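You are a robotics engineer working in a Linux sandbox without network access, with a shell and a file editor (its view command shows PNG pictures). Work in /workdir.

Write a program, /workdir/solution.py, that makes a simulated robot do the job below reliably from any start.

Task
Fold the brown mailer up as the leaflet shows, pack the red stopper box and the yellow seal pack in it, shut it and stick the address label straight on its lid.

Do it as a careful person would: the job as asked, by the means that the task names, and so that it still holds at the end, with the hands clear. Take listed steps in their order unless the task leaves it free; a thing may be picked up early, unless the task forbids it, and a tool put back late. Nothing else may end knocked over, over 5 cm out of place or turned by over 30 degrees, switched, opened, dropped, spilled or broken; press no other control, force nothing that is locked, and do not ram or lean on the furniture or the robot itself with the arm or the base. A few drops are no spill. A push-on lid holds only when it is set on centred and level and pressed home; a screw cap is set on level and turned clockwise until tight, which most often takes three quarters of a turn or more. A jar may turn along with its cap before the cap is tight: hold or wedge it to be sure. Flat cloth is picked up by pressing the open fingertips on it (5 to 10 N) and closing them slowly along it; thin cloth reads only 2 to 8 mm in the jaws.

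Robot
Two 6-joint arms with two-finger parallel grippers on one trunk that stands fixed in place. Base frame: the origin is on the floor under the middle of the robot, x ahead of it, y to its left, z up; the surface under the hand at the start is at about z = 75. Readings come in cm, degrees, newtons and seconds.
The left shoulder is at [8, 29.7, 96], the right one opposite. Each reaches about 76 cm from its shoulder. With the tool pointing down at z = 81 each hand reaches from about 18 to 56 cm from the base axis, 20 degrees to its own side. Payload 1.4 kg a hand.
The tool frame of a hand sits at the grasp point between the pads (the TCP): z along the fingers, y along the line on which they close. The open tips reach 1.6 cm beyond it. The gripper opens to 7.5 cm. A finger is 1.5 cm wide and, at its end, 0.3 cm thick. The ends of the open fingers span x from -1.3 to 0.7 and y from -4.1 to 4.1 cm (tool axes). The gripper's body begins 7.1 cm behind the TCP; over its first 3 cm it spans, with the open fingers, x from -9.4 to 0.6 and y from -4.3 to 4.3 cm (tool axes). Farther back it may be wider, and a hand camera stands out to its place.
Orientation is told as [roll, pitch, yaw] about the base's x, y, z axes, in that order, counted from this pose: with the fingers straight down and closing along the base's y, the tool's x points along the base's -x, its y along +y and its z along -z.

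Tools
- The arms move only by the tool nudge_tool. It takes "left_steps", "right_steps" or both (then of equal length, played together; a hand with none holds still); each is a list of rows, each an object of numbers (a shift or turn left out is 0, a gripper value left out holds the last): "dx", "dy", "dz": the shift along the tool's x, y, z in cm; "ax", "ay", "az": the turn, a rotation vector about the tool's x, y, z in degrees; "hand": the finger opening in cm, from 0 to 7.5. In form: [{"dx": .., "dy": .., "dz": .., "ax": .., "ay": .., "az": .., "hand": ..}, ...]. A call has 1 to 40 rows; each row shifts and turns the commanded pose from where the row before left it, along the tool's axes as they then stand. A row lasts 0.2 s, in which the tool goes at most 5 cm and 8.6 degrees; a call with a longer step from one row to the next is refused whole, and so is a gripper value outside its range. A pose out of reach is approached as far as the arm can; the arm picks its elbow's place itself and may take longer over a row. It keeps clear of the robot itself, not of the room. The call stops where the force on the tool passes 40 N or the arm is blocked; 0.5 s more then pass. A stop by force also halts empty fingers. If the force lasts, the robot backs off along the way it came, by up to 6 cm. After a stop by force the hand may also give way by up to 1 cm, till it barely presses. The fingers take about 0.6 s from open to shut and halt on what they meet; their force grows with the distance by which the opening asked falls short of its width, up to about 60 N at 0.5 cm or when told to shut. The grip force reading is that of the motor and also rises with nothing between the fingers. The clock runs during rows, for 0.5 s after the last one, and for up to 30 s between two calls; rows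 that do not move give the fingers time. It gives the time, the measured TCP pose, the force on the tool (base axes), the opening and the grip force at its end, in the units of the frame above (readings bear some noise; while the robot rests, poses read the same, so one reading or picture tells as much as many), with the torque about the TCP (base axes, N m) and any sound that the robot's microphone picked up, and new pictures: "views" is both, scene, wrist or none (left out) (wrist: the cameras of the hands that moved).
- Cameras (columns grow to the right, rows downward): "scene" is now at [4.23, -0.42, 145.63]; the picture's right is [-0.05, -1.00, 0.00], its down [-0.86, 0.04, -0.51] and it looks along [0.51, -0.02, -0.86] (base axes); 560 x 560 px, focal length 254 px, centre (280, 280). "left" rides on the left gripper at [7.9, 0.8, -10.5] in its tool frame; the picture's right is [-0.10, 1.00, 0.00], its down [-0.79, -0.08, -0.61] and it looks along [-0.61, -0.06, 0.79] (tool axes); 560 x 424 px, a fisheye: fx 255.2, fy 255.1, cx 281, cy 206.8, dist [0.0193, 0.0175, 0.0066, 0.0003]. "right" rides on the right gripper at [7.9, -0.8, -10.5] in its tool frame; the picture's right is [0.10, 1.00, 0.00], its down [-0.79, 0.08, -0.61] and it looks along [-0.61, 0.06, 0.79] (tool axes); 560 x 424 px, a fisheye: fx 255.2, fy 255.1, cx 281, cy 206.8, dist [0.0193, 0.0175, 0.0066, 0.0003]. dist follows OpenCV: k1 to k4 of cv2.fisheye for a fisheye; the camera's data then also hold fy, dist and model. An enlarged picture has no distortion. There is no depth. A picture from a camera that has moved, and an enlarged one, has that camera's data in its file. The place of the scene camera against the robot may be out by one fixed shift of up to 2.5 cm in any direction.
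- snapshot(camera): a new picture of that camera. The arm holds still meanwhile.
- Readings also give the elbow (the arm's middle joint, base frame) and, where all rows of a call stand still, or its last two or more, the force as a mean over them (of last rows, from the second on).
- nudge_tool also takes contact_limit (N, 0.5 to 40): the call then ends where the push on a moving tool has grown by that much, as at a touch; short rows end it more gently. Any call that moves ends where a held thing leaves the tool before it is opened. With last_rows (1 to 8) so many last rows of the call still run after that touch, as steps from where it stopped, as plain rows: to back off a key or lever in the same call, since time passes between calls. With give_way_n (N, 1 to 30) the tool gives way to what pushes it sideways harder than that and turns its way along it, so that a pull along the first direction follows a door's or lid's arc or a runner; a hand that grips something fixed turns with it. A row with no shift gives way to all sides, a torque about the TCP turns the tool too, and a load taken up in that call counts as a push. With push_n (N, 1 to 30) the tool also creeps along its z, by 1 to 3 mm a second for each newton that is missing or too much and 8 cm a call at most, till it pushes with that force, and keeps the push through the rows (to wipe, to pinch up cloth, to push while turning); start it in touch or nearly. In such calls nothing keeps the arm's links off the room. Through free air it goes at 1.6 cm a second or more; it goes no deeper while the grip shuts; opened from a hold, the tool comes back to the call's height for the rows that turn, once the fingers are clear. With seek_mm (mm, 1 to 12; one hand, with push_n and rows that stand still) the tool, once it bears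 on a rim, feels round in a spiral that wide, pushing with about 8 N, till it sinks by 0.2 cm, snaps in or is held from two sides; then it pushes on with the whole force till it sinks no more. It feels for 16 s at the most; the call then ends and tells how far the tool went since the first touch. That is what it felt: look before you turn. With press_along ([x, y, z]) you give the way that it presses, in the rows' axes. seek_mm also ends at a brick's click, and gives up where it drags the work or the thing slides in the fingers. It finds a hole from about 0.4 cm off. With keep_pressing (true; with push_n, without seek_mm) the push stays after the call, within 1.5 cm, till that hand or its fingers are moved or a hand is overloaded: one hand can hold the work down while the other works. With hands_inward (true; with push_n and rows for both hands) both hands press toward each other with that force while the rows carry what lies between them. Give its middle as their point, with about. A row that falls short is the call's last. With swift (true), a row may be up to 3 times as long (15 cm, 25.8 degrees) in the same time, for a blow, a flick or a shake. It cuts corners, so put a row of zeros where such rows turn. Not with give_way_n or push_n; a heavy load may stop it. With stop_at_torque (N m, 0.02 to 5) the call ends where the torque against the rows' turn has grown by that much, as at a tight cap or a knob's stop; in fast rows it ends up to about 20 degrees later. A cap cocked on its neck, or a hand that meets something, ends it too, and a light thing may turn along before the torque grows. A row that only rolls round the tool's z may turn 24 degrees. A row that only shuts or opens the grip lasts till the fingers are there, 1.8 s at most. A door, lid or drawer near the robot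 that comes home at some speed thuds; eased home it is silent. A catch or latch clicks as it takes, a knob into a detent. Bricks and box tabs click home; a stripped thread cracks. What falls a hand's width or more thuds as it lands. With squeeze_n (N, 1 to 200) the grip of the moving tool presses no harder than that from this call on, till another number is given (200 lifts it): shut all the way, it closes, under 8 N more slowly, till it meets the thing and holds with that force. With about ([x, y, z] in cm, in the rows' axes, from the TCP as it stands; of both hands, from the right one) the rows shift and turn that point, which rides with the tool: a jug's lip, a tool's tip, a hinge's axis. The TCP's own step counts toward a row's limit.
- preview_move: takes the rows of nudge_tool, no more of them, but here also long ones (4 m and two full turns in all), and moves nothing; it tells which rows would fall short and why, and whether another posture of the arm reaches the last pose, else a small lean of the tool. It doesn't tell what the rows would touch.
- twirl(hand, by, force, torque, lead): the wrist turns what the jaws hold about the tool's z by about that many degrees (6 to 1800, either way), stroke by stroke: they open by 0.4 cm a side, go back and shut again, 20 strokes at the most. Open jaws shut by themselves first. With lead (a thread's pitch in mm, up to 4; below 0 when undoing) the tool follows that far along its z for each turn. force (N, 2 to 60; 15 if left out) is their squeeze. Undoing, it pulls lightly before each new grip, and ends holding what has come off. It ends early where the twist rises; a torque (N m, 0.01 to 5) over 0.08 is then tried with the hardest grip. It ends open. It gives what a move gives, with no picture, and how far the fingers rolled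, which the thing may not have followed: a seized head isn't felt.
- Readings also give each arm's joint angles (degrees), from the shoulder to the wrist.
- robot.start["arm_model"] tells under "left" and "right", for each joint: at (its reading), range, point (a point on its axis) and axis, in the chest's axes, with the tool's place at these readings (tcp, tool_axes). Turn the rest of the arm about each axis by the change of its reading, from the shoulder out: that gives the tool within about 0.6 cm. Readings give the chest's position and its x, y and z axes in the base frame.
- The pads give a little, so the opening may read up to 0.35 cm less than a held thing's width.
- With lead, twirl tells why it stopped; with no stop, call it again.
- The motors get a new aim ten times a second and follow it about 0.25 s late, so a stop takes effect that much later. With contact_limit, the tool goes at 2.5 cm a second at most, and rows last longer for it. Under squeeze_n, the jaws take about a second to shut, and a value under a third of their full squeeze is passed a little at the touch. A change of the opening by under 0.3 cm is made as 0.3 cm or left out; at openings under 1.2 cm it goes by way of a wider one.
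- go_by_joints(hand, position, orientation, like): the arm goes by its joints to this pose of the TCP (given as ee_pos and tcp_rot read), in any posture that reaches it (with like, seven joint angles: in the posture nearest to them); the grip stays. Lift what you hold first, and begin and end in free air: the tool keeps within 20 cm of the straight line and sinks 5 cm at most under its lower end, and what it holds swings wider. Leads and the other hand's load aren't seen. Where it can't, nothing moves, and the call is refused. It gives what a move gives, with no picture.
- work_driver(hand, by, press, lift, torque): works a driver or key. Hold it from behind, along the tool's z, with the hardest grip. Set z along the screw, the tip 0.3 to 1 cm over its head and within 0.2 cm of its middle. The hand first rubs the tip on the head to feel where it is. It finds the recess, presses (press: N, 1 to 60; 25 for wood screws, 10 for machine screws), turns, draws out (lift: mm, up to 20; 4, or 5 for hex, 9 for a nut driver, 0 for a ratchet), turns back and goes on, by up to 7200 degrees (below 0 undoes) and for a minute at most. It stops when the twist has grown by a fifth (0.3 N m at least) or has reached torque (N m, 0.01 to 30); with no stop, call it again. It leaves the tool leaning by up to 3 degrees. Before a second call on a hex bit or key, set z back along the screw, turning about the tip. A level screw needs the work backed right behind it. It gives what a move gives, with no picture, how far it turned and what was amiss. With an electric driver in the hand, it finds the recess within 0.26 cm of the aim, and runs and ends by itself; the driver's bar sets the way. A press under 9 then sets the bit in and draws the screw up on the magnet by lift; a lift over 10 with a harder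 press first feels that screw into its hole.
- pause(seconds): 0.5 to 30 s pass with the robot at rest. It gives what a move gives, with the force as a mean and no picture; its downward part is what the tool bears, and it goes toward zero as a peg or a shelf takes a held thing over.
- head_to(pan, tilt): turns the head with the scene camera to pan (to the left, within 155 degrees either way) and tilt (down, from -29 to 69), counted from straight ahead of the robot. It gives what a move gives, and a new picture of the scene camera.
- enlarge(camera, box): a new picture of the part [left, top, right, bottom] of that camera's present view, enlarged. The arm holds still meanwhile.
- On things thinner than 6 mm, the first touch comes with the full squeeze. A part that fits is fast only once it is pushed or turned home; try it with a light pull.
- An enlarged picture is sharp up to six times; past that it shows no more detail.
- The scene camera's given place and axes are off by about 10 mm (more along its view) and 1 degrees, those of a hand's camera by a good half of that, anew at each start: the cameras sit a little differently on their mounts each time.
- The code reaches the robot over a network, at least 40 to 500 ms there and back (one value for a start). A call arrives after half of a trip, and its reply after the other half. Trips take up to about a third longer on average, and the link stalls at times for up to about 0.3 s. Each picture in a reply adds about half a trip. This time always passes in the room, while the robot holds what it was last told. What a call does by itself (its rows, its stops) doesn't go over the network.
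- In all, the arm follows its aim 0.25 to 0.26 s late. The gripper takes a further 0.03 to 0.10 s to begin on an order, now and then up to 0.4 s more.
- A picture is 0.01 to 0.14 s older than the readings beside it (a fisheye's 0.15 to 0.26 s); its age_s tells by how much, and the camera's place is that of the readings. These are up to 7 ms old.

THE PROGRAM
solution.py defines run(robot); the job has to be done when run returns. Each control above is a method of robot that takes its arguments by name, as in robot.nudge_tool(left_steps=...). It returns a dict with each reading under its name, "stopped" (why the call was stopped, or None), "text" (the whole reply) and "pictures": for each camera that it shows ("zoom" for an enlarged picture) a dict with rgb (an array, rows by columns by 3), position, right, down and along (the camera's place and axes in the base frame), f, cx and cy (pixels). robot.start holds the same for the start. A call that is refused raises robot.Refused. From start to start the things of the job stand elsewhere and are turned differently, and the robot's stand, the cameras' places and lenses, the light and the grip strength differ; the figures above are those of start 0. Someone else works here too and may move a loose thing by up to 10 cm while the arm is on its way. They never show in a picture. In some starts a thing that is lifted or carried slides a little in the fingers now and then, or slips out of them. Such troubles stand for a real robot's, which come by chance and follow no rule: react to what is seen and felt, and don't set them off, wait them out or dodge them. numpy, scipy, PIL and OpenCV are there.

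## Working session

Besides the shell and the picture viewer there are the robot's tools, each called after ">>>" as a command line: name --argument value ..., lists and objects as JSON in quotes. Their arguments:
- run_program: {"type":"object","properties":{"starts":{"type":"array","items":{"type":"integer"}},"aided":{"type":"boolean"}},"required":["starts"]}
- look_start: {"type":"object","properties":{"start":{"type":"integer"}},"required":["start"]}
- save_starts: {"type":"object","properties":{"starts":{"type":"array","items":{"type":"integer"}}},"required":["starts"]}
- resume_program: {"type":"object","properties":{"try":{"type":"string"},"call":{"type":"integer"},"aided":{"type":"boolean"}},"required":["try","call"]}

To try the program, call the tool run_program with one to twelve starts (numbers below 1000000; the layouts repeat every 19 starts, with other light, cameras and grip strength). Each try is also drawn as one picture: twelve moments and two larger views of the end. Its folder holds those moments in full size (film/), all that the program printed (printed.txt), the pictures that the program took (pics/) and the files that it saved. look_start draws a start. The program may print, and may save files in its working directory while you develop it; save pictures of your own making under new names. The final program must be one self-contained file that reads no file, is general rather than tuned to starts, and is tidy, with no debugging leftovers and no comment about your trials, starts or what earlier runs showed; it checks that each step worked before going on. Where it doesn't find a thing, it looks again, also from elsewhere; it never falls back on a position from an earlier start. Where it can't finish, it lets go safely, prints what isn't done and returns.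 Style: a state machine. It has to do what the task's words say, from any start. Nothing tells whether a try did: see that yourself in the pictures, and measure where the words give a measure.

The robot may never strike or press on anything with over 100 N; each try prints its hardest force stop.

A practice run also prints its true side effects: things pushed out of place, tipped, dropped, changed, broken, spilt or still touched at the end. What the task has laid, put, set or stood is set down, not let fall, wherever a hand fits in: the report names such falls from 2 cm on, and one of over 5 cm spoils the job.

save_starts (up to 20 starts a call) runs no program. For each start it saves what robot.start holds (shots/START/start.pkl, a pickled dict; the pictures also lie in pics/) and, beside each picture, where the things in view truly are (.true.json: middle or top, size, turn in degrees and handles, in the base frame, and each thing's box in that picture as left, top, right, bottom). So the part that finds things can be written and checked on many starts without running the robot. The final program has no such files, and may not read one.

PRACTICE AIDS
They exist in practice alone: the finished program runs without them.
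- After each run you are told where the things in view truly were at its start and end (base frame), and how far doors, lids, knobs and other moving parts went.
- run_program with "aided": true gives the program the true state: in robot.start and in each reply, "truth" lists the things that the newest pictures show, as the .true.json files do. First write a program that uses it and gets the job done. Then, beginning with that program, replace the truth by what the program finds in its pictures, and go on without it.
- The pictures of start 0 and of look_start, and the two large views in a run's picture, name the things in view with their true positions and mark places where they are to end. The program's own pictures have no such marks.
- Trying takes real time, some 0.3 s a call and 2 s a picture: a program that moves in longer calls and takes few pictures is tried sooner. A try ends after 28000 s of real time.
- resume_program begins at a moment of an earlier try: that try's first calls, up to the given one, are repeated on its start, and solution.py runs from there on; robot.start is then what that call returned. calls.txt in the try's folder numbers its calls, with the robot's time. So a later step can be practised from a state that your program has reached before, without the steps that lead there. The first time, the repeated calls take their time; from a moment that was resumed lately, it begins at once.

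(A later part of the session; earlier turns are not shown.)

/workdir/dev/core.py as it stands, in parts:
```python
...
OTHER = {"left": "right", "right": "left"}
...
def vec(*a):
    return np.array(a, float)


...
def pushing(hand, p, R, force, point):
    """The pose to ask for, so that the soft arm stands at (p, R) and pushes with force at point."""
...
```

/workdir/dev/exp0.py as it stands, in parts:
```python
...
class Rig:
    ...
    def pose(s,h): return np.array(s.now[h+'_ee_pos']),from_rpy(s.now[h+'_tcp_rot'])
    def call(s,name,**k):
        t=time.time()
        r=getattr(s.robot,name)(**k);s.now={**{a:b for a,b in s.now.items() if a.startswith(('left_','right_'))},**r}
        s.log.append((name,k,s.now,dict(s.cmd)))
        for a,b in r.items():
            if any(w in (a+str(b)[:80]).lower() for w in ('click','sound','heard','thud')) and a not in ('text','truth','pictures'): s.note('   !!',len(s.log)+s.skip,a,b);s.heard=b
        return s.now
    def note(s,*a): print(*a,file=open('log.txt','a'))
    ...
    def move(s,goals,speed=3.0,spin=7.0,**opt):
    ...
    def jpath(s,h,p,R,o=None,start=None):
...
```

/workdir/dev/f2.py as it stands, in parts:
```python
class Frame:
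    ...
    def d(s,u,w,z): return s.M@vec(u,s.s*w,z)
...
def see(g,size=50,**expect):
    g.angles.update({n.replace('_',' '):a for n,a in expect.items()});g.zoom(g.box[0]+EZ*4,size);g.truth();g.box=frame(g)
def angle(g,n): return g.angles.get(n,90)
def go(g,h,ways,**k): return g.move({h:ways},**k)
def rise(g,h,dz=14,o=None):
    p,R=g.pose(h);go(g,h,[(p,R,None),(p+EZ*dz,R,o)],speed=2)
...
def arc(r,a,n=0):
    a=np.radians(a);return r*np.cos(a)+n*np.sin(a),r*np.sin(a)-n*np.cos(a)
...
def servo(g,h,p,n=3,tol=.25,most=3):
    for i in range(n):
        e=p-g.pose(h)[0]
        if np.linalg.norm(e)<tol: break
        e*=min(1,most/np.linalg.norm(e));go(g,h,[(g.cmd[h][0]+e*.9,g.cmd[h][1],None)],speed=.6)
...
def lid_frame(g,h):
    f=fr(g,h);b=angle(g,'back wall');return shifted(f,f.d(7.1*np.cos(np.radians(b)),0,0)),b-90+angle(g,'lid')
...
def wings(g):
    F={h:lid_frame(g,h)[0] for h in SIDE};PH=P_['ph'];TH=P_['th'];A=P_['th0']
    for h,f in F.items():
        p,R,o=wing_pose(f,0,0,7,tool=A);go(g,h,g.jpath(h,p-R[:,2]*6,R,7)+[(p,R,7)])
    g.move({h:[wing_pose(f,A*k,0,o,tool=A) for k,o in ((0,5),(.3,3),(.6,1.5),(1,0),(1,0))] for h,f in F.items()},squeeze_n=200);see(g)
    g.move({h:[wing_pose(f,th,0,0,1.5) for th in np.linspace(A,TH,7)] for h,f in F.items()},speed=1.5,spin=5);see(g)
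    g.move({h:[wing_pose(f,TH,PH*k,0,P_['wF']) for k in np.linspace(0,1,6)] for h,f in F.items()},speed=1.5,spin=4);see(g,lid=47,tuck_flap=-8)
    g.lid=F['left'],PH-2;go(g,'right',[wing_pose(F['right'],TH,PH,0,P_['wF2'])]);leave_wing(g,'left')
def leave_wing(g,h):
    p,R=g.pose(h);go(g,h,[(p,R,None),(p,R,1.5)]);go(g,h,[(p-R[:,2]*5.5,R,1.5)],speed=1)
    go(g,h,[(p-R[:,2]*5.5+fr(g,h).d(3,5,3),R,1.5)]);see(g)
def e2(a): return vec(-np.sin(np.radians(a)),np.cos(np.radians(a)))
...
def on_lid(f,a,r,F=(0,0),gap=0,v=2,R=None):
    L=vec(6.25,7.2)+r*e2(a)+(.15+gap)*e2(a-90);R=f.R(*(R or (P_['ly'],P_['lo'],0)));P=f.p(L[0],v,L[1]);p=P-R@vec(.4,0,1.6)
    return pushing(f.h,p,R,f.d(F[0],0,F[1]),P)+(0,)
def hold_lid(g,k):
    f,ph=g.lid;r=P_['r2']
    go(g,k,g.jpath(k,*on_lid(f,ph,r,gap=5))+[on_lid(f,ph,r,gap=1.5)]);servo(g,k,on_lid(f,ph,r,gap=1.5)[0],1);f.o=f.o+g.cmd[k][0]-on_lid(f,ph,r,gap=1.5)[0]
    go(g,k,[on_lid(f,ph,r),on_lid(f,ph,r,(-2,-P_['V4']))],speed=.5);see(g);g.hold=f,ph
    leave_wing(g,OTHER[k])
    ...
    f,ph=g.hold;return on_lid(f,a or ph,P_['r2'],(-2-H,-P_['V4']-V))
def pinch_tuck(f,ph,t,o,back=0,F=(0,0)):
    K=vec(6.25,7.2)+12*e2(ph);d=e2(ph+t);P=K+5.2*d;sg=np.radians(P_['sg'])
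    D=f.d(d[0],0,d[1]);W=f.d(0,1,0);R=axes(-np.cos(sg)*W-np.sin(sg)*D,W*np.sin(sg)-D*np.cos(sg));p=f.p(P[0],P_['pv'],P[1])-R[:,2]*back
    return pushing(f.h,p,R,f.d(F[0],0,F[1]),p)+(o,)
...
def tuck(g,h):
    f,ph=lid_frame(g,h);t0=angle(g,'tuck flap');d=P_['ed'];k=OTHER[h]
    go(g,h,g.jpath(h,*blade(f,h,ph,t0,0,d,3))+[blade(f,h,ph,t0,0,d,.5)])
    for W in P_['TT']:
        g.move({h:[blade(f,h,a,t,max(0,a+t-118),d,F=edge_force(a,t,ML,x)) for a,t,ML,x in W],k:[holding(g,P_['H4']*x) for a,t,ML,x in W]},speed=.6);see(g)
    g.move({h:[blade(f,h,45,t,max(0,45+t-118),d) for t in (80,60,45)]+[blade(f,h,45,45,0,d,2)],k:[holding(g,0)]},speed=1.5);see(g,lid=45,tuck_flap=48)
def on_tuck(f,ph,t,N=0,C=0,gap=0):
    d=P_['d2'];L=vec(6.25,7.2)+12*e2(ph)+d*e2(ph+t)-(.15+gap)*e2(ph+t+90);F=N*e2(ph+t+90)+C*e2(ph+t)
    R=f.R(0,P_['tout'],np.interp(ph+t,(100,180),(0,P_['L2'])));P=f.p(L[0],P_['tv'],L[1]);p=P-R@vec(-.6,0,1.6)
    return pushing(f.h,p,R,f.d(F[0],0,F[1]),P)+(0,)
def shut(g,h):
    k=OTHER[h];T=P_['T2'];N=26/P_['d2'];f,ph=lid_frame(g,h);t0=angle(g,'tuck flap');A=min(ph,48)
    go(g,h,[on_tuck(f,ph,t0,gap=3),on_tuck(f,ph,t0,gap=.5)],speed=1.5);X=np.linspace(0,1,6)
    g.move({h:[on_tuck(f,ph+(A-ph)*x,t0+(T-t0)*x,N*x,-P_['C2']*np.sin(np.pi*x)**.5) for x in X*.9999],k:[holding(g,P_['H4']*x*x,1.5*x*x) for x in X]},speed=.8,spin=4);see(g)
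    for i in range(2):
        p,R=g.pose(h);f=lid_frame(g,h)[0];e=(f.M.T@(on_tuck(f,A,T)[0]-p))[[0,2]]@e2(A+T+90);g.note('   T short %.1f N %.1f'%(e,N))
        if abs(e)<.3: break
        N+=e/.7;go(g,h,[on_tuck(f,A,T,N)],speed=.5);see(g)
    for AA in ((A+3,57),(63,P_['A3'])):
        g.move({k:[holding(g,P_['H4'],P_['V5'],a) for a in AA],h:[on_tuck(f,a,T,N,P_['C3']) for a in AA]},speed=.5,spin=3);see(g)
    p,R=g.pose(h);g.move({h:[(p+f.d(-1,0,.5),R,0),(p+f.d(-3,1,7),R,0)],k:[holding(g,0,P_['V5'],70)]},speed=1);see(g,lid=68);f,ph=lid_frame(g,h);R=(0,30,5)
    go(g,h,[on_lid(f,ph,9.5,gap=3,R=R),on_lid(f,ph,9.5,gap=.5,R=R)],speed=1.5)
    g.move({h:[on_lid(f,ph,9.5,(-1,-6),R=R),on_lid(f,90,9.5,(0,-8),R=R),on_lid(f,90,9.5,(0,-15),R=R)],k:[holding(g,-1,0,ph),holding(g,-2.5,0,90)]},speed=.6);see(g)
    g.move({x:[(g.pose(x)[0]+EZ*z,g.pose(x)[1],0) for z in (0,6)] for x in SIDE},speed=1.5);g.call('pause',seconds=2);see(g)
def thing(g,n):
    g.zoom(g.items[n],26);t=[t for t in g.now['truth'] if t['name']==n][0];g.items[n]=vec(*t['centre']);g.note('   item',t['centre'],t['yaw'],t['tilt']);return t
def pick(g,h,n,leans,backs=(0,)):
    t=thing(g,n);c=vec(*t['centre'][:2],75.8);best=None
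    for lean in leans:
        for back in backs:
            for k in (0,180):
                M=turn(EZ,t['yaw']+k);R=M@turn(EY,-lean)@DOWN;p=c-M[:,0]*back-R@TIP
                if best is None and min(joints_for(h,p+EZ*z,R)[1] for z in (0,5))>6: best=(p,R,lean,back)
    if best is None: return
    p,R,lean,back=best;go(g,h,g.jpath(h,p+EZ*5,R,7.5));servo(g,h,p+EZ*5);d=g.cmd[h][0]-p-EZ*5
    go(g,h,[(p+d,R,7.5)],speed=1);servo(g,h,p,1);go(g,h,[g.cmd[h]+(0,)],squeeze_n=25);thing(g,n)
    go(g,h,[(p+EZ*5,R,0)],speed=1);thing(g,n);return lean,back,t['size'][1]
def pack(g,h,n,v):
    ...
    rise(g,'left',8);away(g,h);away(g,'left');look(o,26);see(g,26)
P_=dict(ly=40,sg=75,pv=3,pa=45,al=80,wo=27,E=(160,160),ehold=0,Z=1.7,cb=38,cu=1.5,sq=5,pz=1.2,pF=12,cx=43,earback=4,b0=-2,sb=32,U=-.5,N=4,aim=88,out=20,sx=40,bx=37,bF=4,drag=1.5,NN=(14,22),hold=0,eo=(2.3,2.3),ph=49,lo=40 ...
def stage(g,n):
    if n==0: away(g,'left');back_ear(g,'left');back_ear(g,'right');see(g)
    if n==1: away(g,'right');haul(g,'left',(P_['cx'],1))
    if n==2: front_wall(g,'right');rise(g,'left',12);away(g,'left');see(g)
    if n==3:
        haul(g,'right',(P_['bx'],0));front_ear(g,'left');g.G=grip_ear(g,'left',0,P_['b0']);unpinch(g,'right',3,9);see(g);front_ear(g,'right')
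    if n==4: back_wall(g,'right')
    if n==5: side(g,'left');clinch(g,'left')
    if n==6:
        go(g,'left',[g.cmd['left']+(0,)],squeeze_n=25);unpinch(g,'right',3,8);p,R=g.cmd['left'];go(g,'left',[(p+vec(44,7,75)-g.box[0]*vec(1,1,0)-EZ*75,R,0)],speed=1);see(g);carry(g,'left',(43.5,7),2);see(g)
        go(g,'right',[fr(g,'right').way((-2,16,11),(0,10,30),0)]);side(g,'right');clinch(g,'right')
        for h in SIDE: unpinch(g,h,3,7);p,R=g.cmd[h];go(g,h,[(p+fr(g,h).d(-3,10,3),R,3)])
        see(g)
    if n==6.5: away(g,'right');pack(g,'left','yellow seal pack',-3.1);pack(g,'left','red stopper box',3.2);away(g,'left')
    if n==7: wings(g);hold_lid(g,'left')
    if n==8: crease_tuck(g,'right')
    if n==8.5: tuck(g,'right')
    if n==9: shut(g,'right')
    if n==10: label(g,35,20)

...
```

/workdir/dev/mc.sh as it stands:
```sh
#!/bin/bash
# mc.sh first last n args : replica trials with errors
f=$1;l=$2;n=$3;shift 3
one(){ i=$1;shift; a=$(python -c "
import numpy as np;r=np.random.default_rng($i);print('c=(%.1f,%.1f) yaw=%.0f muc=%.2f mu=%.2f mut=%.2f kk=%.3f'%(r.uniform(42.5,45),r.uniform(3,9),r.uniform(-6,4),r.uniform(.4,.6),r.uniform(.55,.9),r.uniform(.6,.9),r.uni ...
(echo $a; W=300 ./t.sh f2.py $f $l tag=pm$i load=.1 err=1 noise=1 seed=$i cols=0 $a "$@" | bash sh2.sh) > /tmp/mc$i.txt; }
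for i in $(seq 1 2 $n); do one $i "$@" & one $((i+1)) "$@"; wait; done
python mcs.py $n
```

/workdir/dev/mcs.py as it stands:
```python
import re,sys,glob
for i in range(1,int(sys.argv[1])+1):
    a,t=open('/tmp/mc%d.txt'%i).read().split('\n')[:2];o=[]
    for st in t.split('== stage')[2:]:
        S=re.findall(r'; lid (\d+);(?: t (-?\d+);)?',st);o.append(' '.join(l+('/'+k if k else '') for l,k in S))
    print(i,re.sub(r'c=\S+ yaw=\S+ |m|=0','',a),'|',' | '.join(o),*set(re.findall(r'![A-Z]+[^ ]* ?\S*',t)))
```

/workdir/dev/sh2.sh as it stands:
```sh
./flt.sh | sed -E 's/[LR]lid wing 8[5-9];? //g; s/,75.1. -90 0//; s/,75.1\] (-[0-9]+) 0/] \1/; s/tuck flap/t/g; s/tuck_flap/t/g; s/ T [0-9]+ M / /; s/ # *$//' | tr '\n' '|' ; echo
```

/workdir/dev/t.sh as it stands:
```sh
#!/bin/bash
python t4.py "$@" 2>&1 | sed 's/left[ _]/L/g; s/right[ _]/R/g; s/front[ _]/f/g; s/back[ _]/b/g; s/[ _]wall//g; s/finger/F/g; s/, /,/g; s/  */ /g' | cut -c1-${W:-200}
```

```bash
cd /workdir/dev; python - <<'E'
s=open('f2.py').read()
a=s.index('def hold_lid(');b=s.index('def pinch_tuck(')
s=s[:a]+'''def lid_felt(g,f):
    p,R=g.pose(f.h);u,_,z=f.M.T@(p+R@vec(.4,0,1.6)-f.o);return np.degrees(np.arctan2(6.25-u,z-7.2))+1
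def lid_force(a,N): return N*e2(a+90)-.35*N*e2(a)*min(1,(90-a)/30)
def lower_lid(g,k):
    f,ph=g.lid;r=8.5;R=(0,40,0)
    go(g,k,g.jpath(k,*on_lid(f,ph,r,gap=4,R=R))+[on_lid(f,ph,r,gap=1,R=R)])
    go(g,k,[on_lid(f,ph,r,lid_force(ph,2.5),R=R)],speed=.6);leave_wing(g,OTHER[k]);f,ph=lid_frame(g,k);A=P_['LA'];N=4
    for j in range(2):
        go(g,k,[on_lid(f,a,r,lid_force(a,n),R=R) for a,n in zip(np.linspace(ph,A,4),np.linspace(2.5,N,4))],speed=.8)
        for i in range(3):
            e=A-lid_felt(g,f)
            if e<2.5 or e>30: break
            N+=e*.0175*r/.45;go(g,k,[on_lid(f,A,r,lid_force(A,N),R=R)],speed=.5)
        g.note('   T felt %.0f N %.1f'%(lid_felt(g,f),N));see(g)
        go(g,k,[on_lid(f,A,r,R=R),on_lid(f,42,r,gap=2,R=R)],speed=1);see(g,lid=46,tuck_flap=0);f,ph=lid_frame(g,k)
        if ph>42: break
        A+=47-ph
def hold_lid(g,k):
    f,ph=lid_frame(g,k);r=P_['r2']
    go(g,k,[on_lid(f,ph,r,gap=1.5)],speed=1.5);servo(g,k,on_lid(f,ph,r,gap=1.5)[0],1);f.o=f.o+g.cmd[k][0]-on_lid(f,ph,r,gap=1.5)[0];g.hold=f,ph
    go(g,k,[on_lid(f,ph,r),holding(g,0)],speed=.5);see(g)
def holding(g,H,V=0,a=None):
    f,ph=g.hold;return on_lid(f,a or ph,P_['r2'],(-2-H,-P_['V4']-V))
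'''+s[b:]
s=s.replace("wings(g);hold_lid(g,'left')","wings(g);lower_lid(g,'left');hold_lid(g,'left')").replace("LA=(64,)","LA=66").replace("C2=1.5","C2=1").replace("k:[holding(g,P_['H4'],P_['V5'],a)","k:[holding(g,P_['H4']+1,P_['V5'],a)").replace("V5=6.5","V5=5.5").replace("pa=45","pa=46")
open('f2.py','w').write(s)
E
sed -i 's/r.uniform(.4,.6),r.uniform(.55,.9),r.uniform(.6,.9)/r.uniform(.28,.45),r.uniform(.45,.8),r.uniform(.5,.8)/' mc.sh; ./mc.sh 7 9 12
```

```text
1 uc.44 u.56 ut.63 kk.072 | 52/2 44/34 45/12 | 50/32 52/52 52/94 51/46 | 55/99 55/98 55/101 65/102 72/102 72/99 91/89 90/89 !GUARD left|link-upp|
2 uc.30 u.66 ut.72 kk.060 | 41/-2 47/33 48/11 | 52/39 52/63 52/101 51/51 | 51/118 62/115 70/116 68/99 91/89 90/89
3 uc.38 u.48 ut.63 kk.066 | 45/-1 46/29 47/9 | 55/27 59/40 59/89 58/44 | 58/97 59/97 59/95 68/90 76/92 80/49 88/45 69/49
4 uc.29 u.66 ut.61 kk.071 | 42 44/33 46/11 | 54/30 62/31 80/19 80/11 | 80/11 80/11 80/11 88/10 88/9 88/8 88/8 88/10 !ARMS|b2-b1 9,RFa|t
5 uc.33 u.47 ut.62 kk.064 | 43/-4 50/29 51/9 | 55/25 64/26 79/17 78/9 | 78/9 78/9 79/9 88/8 88/6 88/6 88/2 64/9 !ARMS|b2-b1 2,RFa|t
6 uc.34 u.80 ut.69 kk.069 | 46/-2 46/34 48/12 | 52/32 54/51 54/91 54/45 | 53/101 51/110 50/115 55/118 60/125 64/100 90/89 90/89
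7 uc.32 u.56 ut.76 kk.057 | 46/-1 46/32 48/11 | 52/34 56/58 57/96 57/48 | 57/108 56/110 56/115 64/111 71/114 74/98 91/89 90/89
8 uc.41 u.75 ut.62 kk.065 | 45/-3 44/33 45/11 | 51/41 51/63 51/100 51/50 | 51/121 51/122 51/122 58/125 67/121 67/100 91/89 90/89
9 uc.41 u.70 ut.77 kk.072 | 46/-1 45/34 45/12 | 53/31 56/45 56/88 56/43 | 56/98 56/104 56/110 61/111 70/113 71/99 91/89 90/89
10 uc.31 u.63 ut.54 kk.069 | 43/-1 46/34 47/11 | 53/30 61/30 78/18 78/11 | 78/11 79/11 79/11 88/10 88/8 88/8 88/4 62/11 !ARMS|b2-b1 6,RFa|t
11 uc.28 u.50 ut.78 kk.058 | 46/1 48/33 49/11 | 53/32 54/58 54/99 55/50 | 55/107 54/112 54/114 60/122 69/119 72/99 91/89 90/89
12 uc.31 u.57 ut.57 kk.069 | 45/-5 46/31 47/10 | 53/25 60/27 76/16 76/10 | 76/10 77/10 77/10 87/10 88/8 88/8 88/3 63/10 !ARMS|w2-f1 2,LFa|lid !GUARD | !ARMS|b2-b1 5,RFa|t
```

```bash
cd /workdir/dev; python - <<'E'
s=open('f2.py').read()
a=s.index('def hold_lid(');b=s.index('def holding(')
s=s[:a]+'''def bracing(g,H=0,gap=(0,0)):
    f,_=g.hold;R=f.R(P_['by'],P_['bo'],P_['bl']);C=f.p(6.4+gap[0],P_['bv'],7.3+gap[1]);p=C-R@vec(.6,-.7*f.s,-1.4)
    return (p,R,0) if H is None else pushing(f.h,p,R,f.d(-P_['bH']-H,0,-P_['bV']),C)+(0,)
def brace(g,k):
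    g.hold=lid_frame(g,k)
    go(g,k,[bracing(g,None,(1,5)),bracing(g,None,(1.5,.5))],speed=1.5);go(g,k,[bracing(g,None),bracing(g)],speed=.6);see(g)
def hold_lid(g,k):
    f,ph=lid_frame(g,k);r=P_['r2']
    go(g,k,[bracing(g,None,(.7,0)),bracing(g,None,(1,5)),on_lid(f,ph,r,gap=1.5)],speed=1.5);see(g);f,ph=lid_frame(g,k)
    servo(g,k,on_lid(f,ph,r,gap=1.5)[0],1);f.o=f.o+g.cmd[k][0]-on_lid(f,ph,r,gap=1.5)[0];g.hold=f,ph
    go(g,k,[on_lid(f,ph,r),holding(g,0)],speed=.5);see(g)
'''+s[b:]
s=s.replace("lower_lid(g,'left');hold_lid(g,'left')","lower_lid(g,'left');brace(g,'left')").replace("if n==9: shut","if n==9: hold_lid(g,'left');shut")
s=s.replace("k:[holding(g,P_['H4']*x) for a,t,ML,x in W]","k:[bracing(g,1.5*x) for a,t,ML,x in W]").replace("k:[holding(g,0)]},speed=1.5);see(g,lid=45,tuck_flap=48)","k:[bracing(g)]},speed=1.5);see(g,lid=45,tuck_flap=48)")
s=s.replace("bv=3.5,bH=3,bV=5","bv=2.5,bH=2.5,bV=5").replace("bl=8","bl=3").replace("pa=46","pa=43").replace("al=80","al=81").replace("C2=1,","C2=2,")
open('f2.py','w').write(s)
E
grep -o 'bv=[0-9.]*,bH=[0-9.]*' f2.py; ./mc.sh 7 9 12
```

```text
bv=2.5,bH=2.5
1 uc.44 u.56 ut.63 kk.072 | 48/7 35/44 36/18 | 35/62 35/83 35/106 35/53 | 35/53 34/53 35/114 59/108 67/110 67/100 91/89 90/89 !GUARD left|link-upp|
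2 uc.30 u.66 ut.72 kk.060 | 37/3 36/43 37/17 | 41/61 41/82 41/110 41/56 | 41/56 41/56 43/122 65/114 72/115 71/99 91/89 90/89
3 uc.38 u.48 ut.63 kk.066 | 42/2 42/36 40/13 | 44/50 44/72 44/104 44/52 | 44/52 44/52 53/104 53/105 53/104 69/101 74/108 74/98 91/89 90/89
4 uc.29 u.66 ut.61 kk.071 | 38/4 38/41 37/16 | 41/57 41/78 41/107 41/54 | 41/54 41/54 43/119 62/112 69/116 67/99 91/89 90/89
5 uc.33 u.47 ut.62 kk.064 | 40/-1 37/42 38/16 | 38/56 38/77 38/101 38/51 | 38/51 38/51 52/101 52/100 56/97 73/87 87/51 87/50 88/46 64/51
6 uc.34 u.80 ut.69 kk.069 | 44/1 39/42 39/16 | 40/60 40/81 40/109 40/55 | 39/55 39/55 39/118 56/114 65/116 64/99 91/89 90/89
7 uc.32 u.56 ut.76 kk.057 | 41/3 38/42 38/16 | 39/63 39/84 39/110 39/56 | 39/56 39/56 52/105 52/107 55/111 77/102 82/109 81/95 91/89 90/89
8 uc.41 u.75 ut.62 kk.065 | 43/-1 40/38 40/14 | 43/58 43/79 43/110 43/56 | 43/56 43/56 43/128 60/121 70/115 69/99 91/89 90/89
9 uc.41 u.70 ut.77 kk.072 | 43/3 39/42 39/16 | 42/56 42/77 42/106 42/54 | 41/54 41/54 45/113 66/102 72/107 72/99 91/89 90/89
10 uc.31 u.63 ut.54 kk.069 | 40/2 37/45 37/18 | 38/60 38/81 38/107 38/54 | 37/54 37/54 40/117 63/110 71/113 69/99 91/89 90/89
11 uc.28 u.50 ut.78 kk.058 | 41/5 38/43 37/17 | 40/62 40/82 40/109 37/55 | 36/55 39/55 49/119 49/120 49/121 67/115 75/113 76/98 91/89 90/89
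12 uc.31 u.57 ut.57 kk.069 | 39/-1 38/38 40/14 | 38/50 38/73 37/95 37/47 | 37/47 37/47 46/105 46/106 46/105 65/101 71/105 71/99 91/89 90/89 !GUARD |
```

```bash
cd /workdir/dev; python - <<'E'
s=open('f2.py').read()
a=s.index("    for i in range(2):\n        p,R=g.pose(h);f=lid_frame(g,h)[0];e=");b=s.index("    p,R=g.pose(h);g.move({h:[(p+f.d(-1,0,.5),R,0),(p+f.d(-3,1,7)")
s=s[:a]+'''    f,ph=lid_frame(g,h);V=1.5;z0=g.pose(k)[0][2];a0=A=ph
    for i in range(12):
        ph=np.degrees(np.arccos(np.clip(np.cos(np.radians(a0))+(g.pose(k)[0][2]-z0)/P_['r2'],0,1)))
        p,R=g.pose(h);u,_,z=f.M.T@(p+R@vec(-.6,0,1.6)-f.o);w=vec(u,z)-vec(6.25,7.2)-12*e2(ph);t=np.degrees(np.arctan2(-w[0],w[1]))%360-ph-2
        g.note('   T felt %.0f/%.0f d %.1f A %.0f N %.1f V %.1f'%(ph,t,np.linalg.norm(w),A,N,V))
        if ph>P_['A3']: break
        N+=np.clip((T-t)*.07,-1,1.2)
        if t>T-7 or ph>60:
            V+=np.clip((A-ph)*.5,-1,2.5) if i else 1;A=min(ph+7,70)
        g.move({k:[holding(g,P_['H4']+max(0,V-1.5)*.25,V,A)],h:[on_tuck(f,A,T,N,P_['C3'])]},speed=.5,spin=3)
        if P_['dbg']: see(g)
    see(g)
'''+s[b:]
s=s.replace("k:[holding(g,0,P_['V5'],70)]","k:[holding(g,0,V,70)]").replace("T2=116","T2=119,dbg=1").replace("d2=4,","d2=4.4,").replace("A3=67","A3=65").replace("pa=43","pa=45")
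open('f2.py','w').write(s)
E
./mc.sh 9 9 12; grep -o 'T felt[^#|]*' /tmp/mc5.txt /tmp/mc2.txt -h | tr '\n' ';'
```

```text
1 uc.44 u.56 ut.63 kk.072 | 
2 uc.30 u.66 ut.72 kk.060 | 
3 uc.38 u.48 ut.63 kk.066 | 
4 uc.29 u.66 ut.61 kk.071 | 
5 uc.33 u.47 ut.62 kk.064 | 
6 uc.34 u.80 ut.69 kk.069 | 
7 uc.32 u.56 ut.76 kk.057 | 
8 uc.41 u.75 ut.62 kk.065 | 
9 uc.41 u.70 ut.77 kk.072 | 
10 uc.31 u.63 ut.54 kk.069 | 
11 uc.28 u.50 ut.78 kk.058 | 
12 uc.31 u.57 ut.57 kk.069 | 
T felt 45/110 d 3.6 A 45 N 5.9 V 1.5;T felt 50/109 d 3.7 A 45 N 6.5 V 1.5;T felt 51/110 d 3.6 A 45 N 7.3 V 1.5;T felt 51/111 d 3.6 A 45 N 7.9 V 1.5;T felt 50/114 d 3.8 A 45 N 8.5 V 1.5;T felt 53/124 d 3.9 A 57 N 8.8 V 0.5;T felt 57/123 d 4.0 A 60 N 8.5 V 2.5;T felt 62/122 d 4.1 A 64 N 8.2 V 3.9;T felt 68/120 d 4.2 A 69 N 8.0 V 4.7;T felt 43/111 d 3.8 A 43 N 5.9 V 1.5;T felt 46/112 d 3.8 A 43 N 6.5 V 1.5;T felt 46/112 d 3.8 A 43 N 7.0 V 1.5;T felt 50/118 d 3.8 A 53 N 7.4 V 0.5;T felt 54/119 d 3.9 A 57 N 7.5 V 1.9;T felt 58/118 d 4.0 A 61 N 7.5 V 3.6;T felt 63/117 d 4.1 A 65 N 7.5 V 4.9;T felt 68/115 d 4.3 A 70 N 7.7 V 6.0;
```

```bash
cd /workdir/dev; sed -i "s/t.split('== stage')\[2:\]/t.split('== stage')[-3:][(1 if t.count('== stage')<2 else 0):]/" mcs.py; python mcs.py 12
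```

```text
1 uc.44 u.56 ut.63 kk.072 | 35/53 34/53 38/107 51/107 51/107 52/108 52/107 62/117 69/114 69/114 69/99 91/89 90/89
2 uc.30 u.66 ut.72 kk.060 | 41/56 41/56 44/125 46/125 47/126 51/132 56/131 62/128 68/123 74/118 74/118 73/98 91/89 90/89
3 uc.38 u.48 ut.63 kk.066 | 44/52 44/52 47/121 59/119 61/126 63/125 67/123 67/123 66/100 91/89 90/89
4 uc.29 u.66 ut.61 kk.071 | 41/54 41/54 46/122 61/120 71/120 71/120 68/99 91/89 90/89
5 uc.33 u.47 ut.62 kk.064 | 38/51 38/51 46/113 52/112 52/113 52/114 52/113 55/126 59/124 65/123 71/121 71/121 69/99 91/89 90/89
6 uc.34 u.80 ut.69 kk.069 | 39/55 39/55 40/123 50/118 50/119 56/125 61/125 66/120 66/120 66/99 91/89 90/89
7 uc.32 u.56 ut.76 kk.057 | 39/56 39/56 52/112 64/113 64/113 64/111 73/107 77/110 77/110 76/95 91/89 90/89
8 uc.41 u.75 ut.62 kk.065 | 43/56 43/56 44/131 52/125 52/125 53/125 53/126 53/127 54/134 55/132 55/131 58/129 62/126 63/125 63/125 63/125 74/98 91/89 90/89
9 uc.41 u.70 ut.77 kk.072 | 41/54 41/54 44/115 49/118 49/119 49/120 52/132 57/130 64/125 69/120 69/120 68/99 91/89 90/89
10 uc.31 u.63 ut.54 kk.069 | 37/54 37/54 42/115 47/113 47/114 47/115 47/116 49/127 53/126 59/125 65/123 69/119 69/119 68/99 91/89 90/89
11 uc.28 u.50 ut.78 kk.058 | 36/55 39/55 58/99 80/91 80/91 79/94 91/89 90/89
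12 uc.31 u.57 ut.57 kk.069 | 37/47 37/47 50/93 65/86 80/68 80/68 80/48 88/43 63/48
```

```bash
cd /workdir/dev; cp f2.py f2_twohand.py; python - <<'E'
s=open('f2.py').read()
a=s.index("def on_tuck(");b=s.index("def thing(")
s=s[:a]+'''def shut(g,h):
    k=OTHER[h];f,ph=lid_frame(g,h);t0=angle(g,'tuck flap');d=P_['d'];T=P_['T'];L0=P_['L0'];N=26/d;A=np.clip(ph,40,48)
    def near(ph,t,gap=0): return vec(6.25,7.2)+12*e2(ph)+d*e2(ph+t)-(.15+gap)*e2(ph+t+90)
    def way(L,lean,o,F=(0,0)): return f.way((L[0],P_['sv'],L[1]),(90,0,lean,P_['OUT']),o,-1,(F[0],0,F[1]))
    def off(L):
        p,R=g.pose(h);return L-(f.M.T@(p+R@vec(0,-f.s*g.now[h+'_opening']/2,1.6)-f.o))[[0,2]]
    go(g,h,g.jpath(h,*way(near(ph,t0,4),0,7.5))+[way(near(ph,t0,1),0,7.5)]);X=np.linspace(0,1,6)
    g.move({h:[way(near(ph+(A-ph)*x,t0+(T-t0)*x),L0*x,7.5-1.3*x,N*x*e2(A+t0+(T-t0)*x+90)-P_['C2']*np.sin(3.14*x)**.5*e2(A+t0+(T-t0)*x)) for x in X],k:[bracing(g,1.5*x) for x in X]},speed=.8,spin=4);see(g)
    f=lid_frame(g,h)[0];o=d*np.sin(np.radians(T))/np.sin(np.radians(90-A+L0))+P_['loose'];F=N*e2(A+T+90);B=np.zeros(2)
    def correct(L):
        e=off(L);g.note('   T off',np.round(e,1),np.round(F+B,1));return np.clip(e,-1.5,1.5)*vec(1/.75,1/.3)*.8*(np.abs(e)>.25)
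    B+=correct(near(A,T));go(g,h,[way(near(A,T),L0,x,F+B) for x in (6,5.2,o+.4,o)],speed=.5);see(g)
    B+=correct(near(A,T));a=A
    for i in range(8):
        a=min(a+7,P_['low']);F=N*e2(a+T+90)+P_['TN']*e2(a+90)*min(1,(i+1)/2)
        go(g,h,[way(near(a,T),L0+(a-A)*P_['follow'],o,F+B)],speed=.6,spin=3)
        if P_['dbg']: see(g)
        e=off(near(a,T));B+=correct(near(a,T))
        if a>=P_['low'] and e[1]>-.5: break
    p,R=g.pose(h);g.move({h:[(p,R,None),(p-R[:,2]*.5,R,o+1),(p-R[:,2]*6,R,o+1)],k:[bracing(g)]},speed=1);see(g,lid=66)
    f,ph=lid_frame(g,h)
    def on(a,F,gap=0,e=2.5):
        u,z=arc(12-e,90-a,-.15-gap);return way((6.25-u,7.2+z),5,0,(0,-F))
    go(g,h,[on(ph,0,3),on(ph,0,.5)],speed=1.5)
    go(g,h,[on(a,6) for a in np.linspace(ph,90,4)]+[on(90,15)],speed=.6);see(g)
    go(g,k,[bracing(g,None,(1,0)),bracing(g,None,(2,8))],speed=1.5);rise(g,h,8);g.call('pause',seconds=P_['wait']);see(g,26)
'''+s[b:]
s=s.replace("hold_lid(g,'left');shut","shut").replace("TN=5","TN=3").replace("loose=0","loose=.2").replace("sv=0.5","sv=-1")
open('f2.py','w').write(s)
E
./mc.sh 9 9 12; grep -o 'T off[^#|]*' /tmp/mc5.txt /tmp/mc2.txt -h | tr '\n' ';'
```

```text
1 uc.44 u.56 ut.63 kk.072 | 34/121 33/124 38/125 59/112 64/112 68/113 68/100 90/89 90/89 !ARMS|b2-f2 13| !ARMS|b2-f2 12,bwall|LFb !ARMS|fore-w2 5,!ARMS|fore-b2
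2 uc.30 u.66 ut.72 kk.060 | 40/130 38/131 41/132 50/131 62/128 67/126 51/75 25/134 23/67 !ARMS|b2-f2 15| !ARMS|b2-f2 14,bwall|LFb !ARMS|b2-w2 2|
3 uc.38 u.48 ut.63 kk.066 | 44/120 43/129 43/131 46/133 53/132 69/126 62/100 90/89 90/89 !ARMS|b2-f2 12| !ARMS|b2-f2 12,bwall|LFb
4 uc.29 u.66 ut.61 kk.071 | 40/124 38/128 43/128 49/128 55/127 66/123 50/74 64/98 29/67 !ARMS|b2-f2 12| !ARMS|b2-f2 12,bwall|LFb
5 uc.33 u.47 ut.62 kk.064 | 37/126 36/128 42/128 59/120 64/120 67/120 51/71 87/66 59/68 !ARMS|fore-b2 8,RFb|t !ARMS|b2-f2 10,bwall|LFb !ARMS|b2-f2 11| !ARMS|fore-b2 2,RFa|t
6 uc.34 u.80 ut.69 kk.069 | 38/124 46/119 56/114 60/117 61/123 61/126 61/126 62/126 63/125 51/73 24/124 22/65 !ARMS|fore-w2 3,!ARMS|fore-b2 !ARMS|b2-f2 14| !ARMS|fore-b2 5,Lbody|lid !ARMS|b2-f2 13,bwall|LFb
7 uc.32 u.56 ut.76 kk.057 | 37/130 35/129 39/129 57/121 62/121 66/121 50/73 25/137 22/68 !ARMS|b2-f2 15| !ARMS|fore-w2 1,!ARMS|fore-b2 !ARMS|b2-f2 15,bwall|LFb !ARMS|fore-b2 5,LFb|lid
8 uc.41 u.75 ut.62 kk.065 | 42/133 41/134 42/136 48/135 54/135 67/130 54/75 87/64 68/71 !ARMS|b2-w2 9| !ARMS|b2-f2 15,bwall|LFb !ARMS|b2-f2 16|
9 uc.41 u.70 ut.77 kk.072 | 41/121 39/127 42/128 48/127 54/127 67/119 64/100 90/89 90/89 !ARMS|b2-f2 15| !ARMS|b2-f2 15,bwall|LFb !ARMS|b2-w2 7|
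10 uc.31 u.63 ut.54 kk.069 | 36/123 43/117 52/113 57/113 59/118 61/121 62/120 64/119 50/71 86/90 80/90 !ARMS|b2-f2 7| !ARMS|b2-f2 7,bwall|LFb !ARMS|fore-b2 3,LFb|lid
11 uc.28 u.50 ut.78 kk.058 | 32/130 32/132 50/124 59/121 64/121 66/121 49/74 24/134 23/67 !ARMS|b2-f2 11,bwall|LFb !ARMS|b2-f2 12| !ARMS|fore-b2 7,Lbody|lid
12 uc.31 u.57 ut.57 kk.069 | 36/121 34/127 39/127 62/115 67/115 69/115 52/70 86/68 55/70 !ARMS|b2-f2 10| !ARMS|fore-b2 8,RFb|t !ARMS|fore-w2 6,!ARMS|fore-b2 !ARMS|b2-f2 9,bwall|LFb
T off [-0.9 -0.7] [ 5.7 -2.1];T off [-0.9 -0.1] [ 4.7 -4. ];T off [-1. -0.4] [ 2.9 -4.4];T off [0.1 0.4] [ 1.3 -6.2];T off [-0. 0.] [ 1.7 -4.6];T off [-0. -0.2] [ 1.8 -4.3];T off [-0.7 -0.7] [ 5.8 -1.8];T off [-0.7 -0.1] [ 5. -3.7];T off [-1. -0.5] [ 3.5 -4.2];T off [-0.7 -0.5] [ 1.9 -6.1];T off [-0.2 -0.3] [ 1.5 -6.8];T off [0.1 0.1] [ 1.6 -7.5];
```

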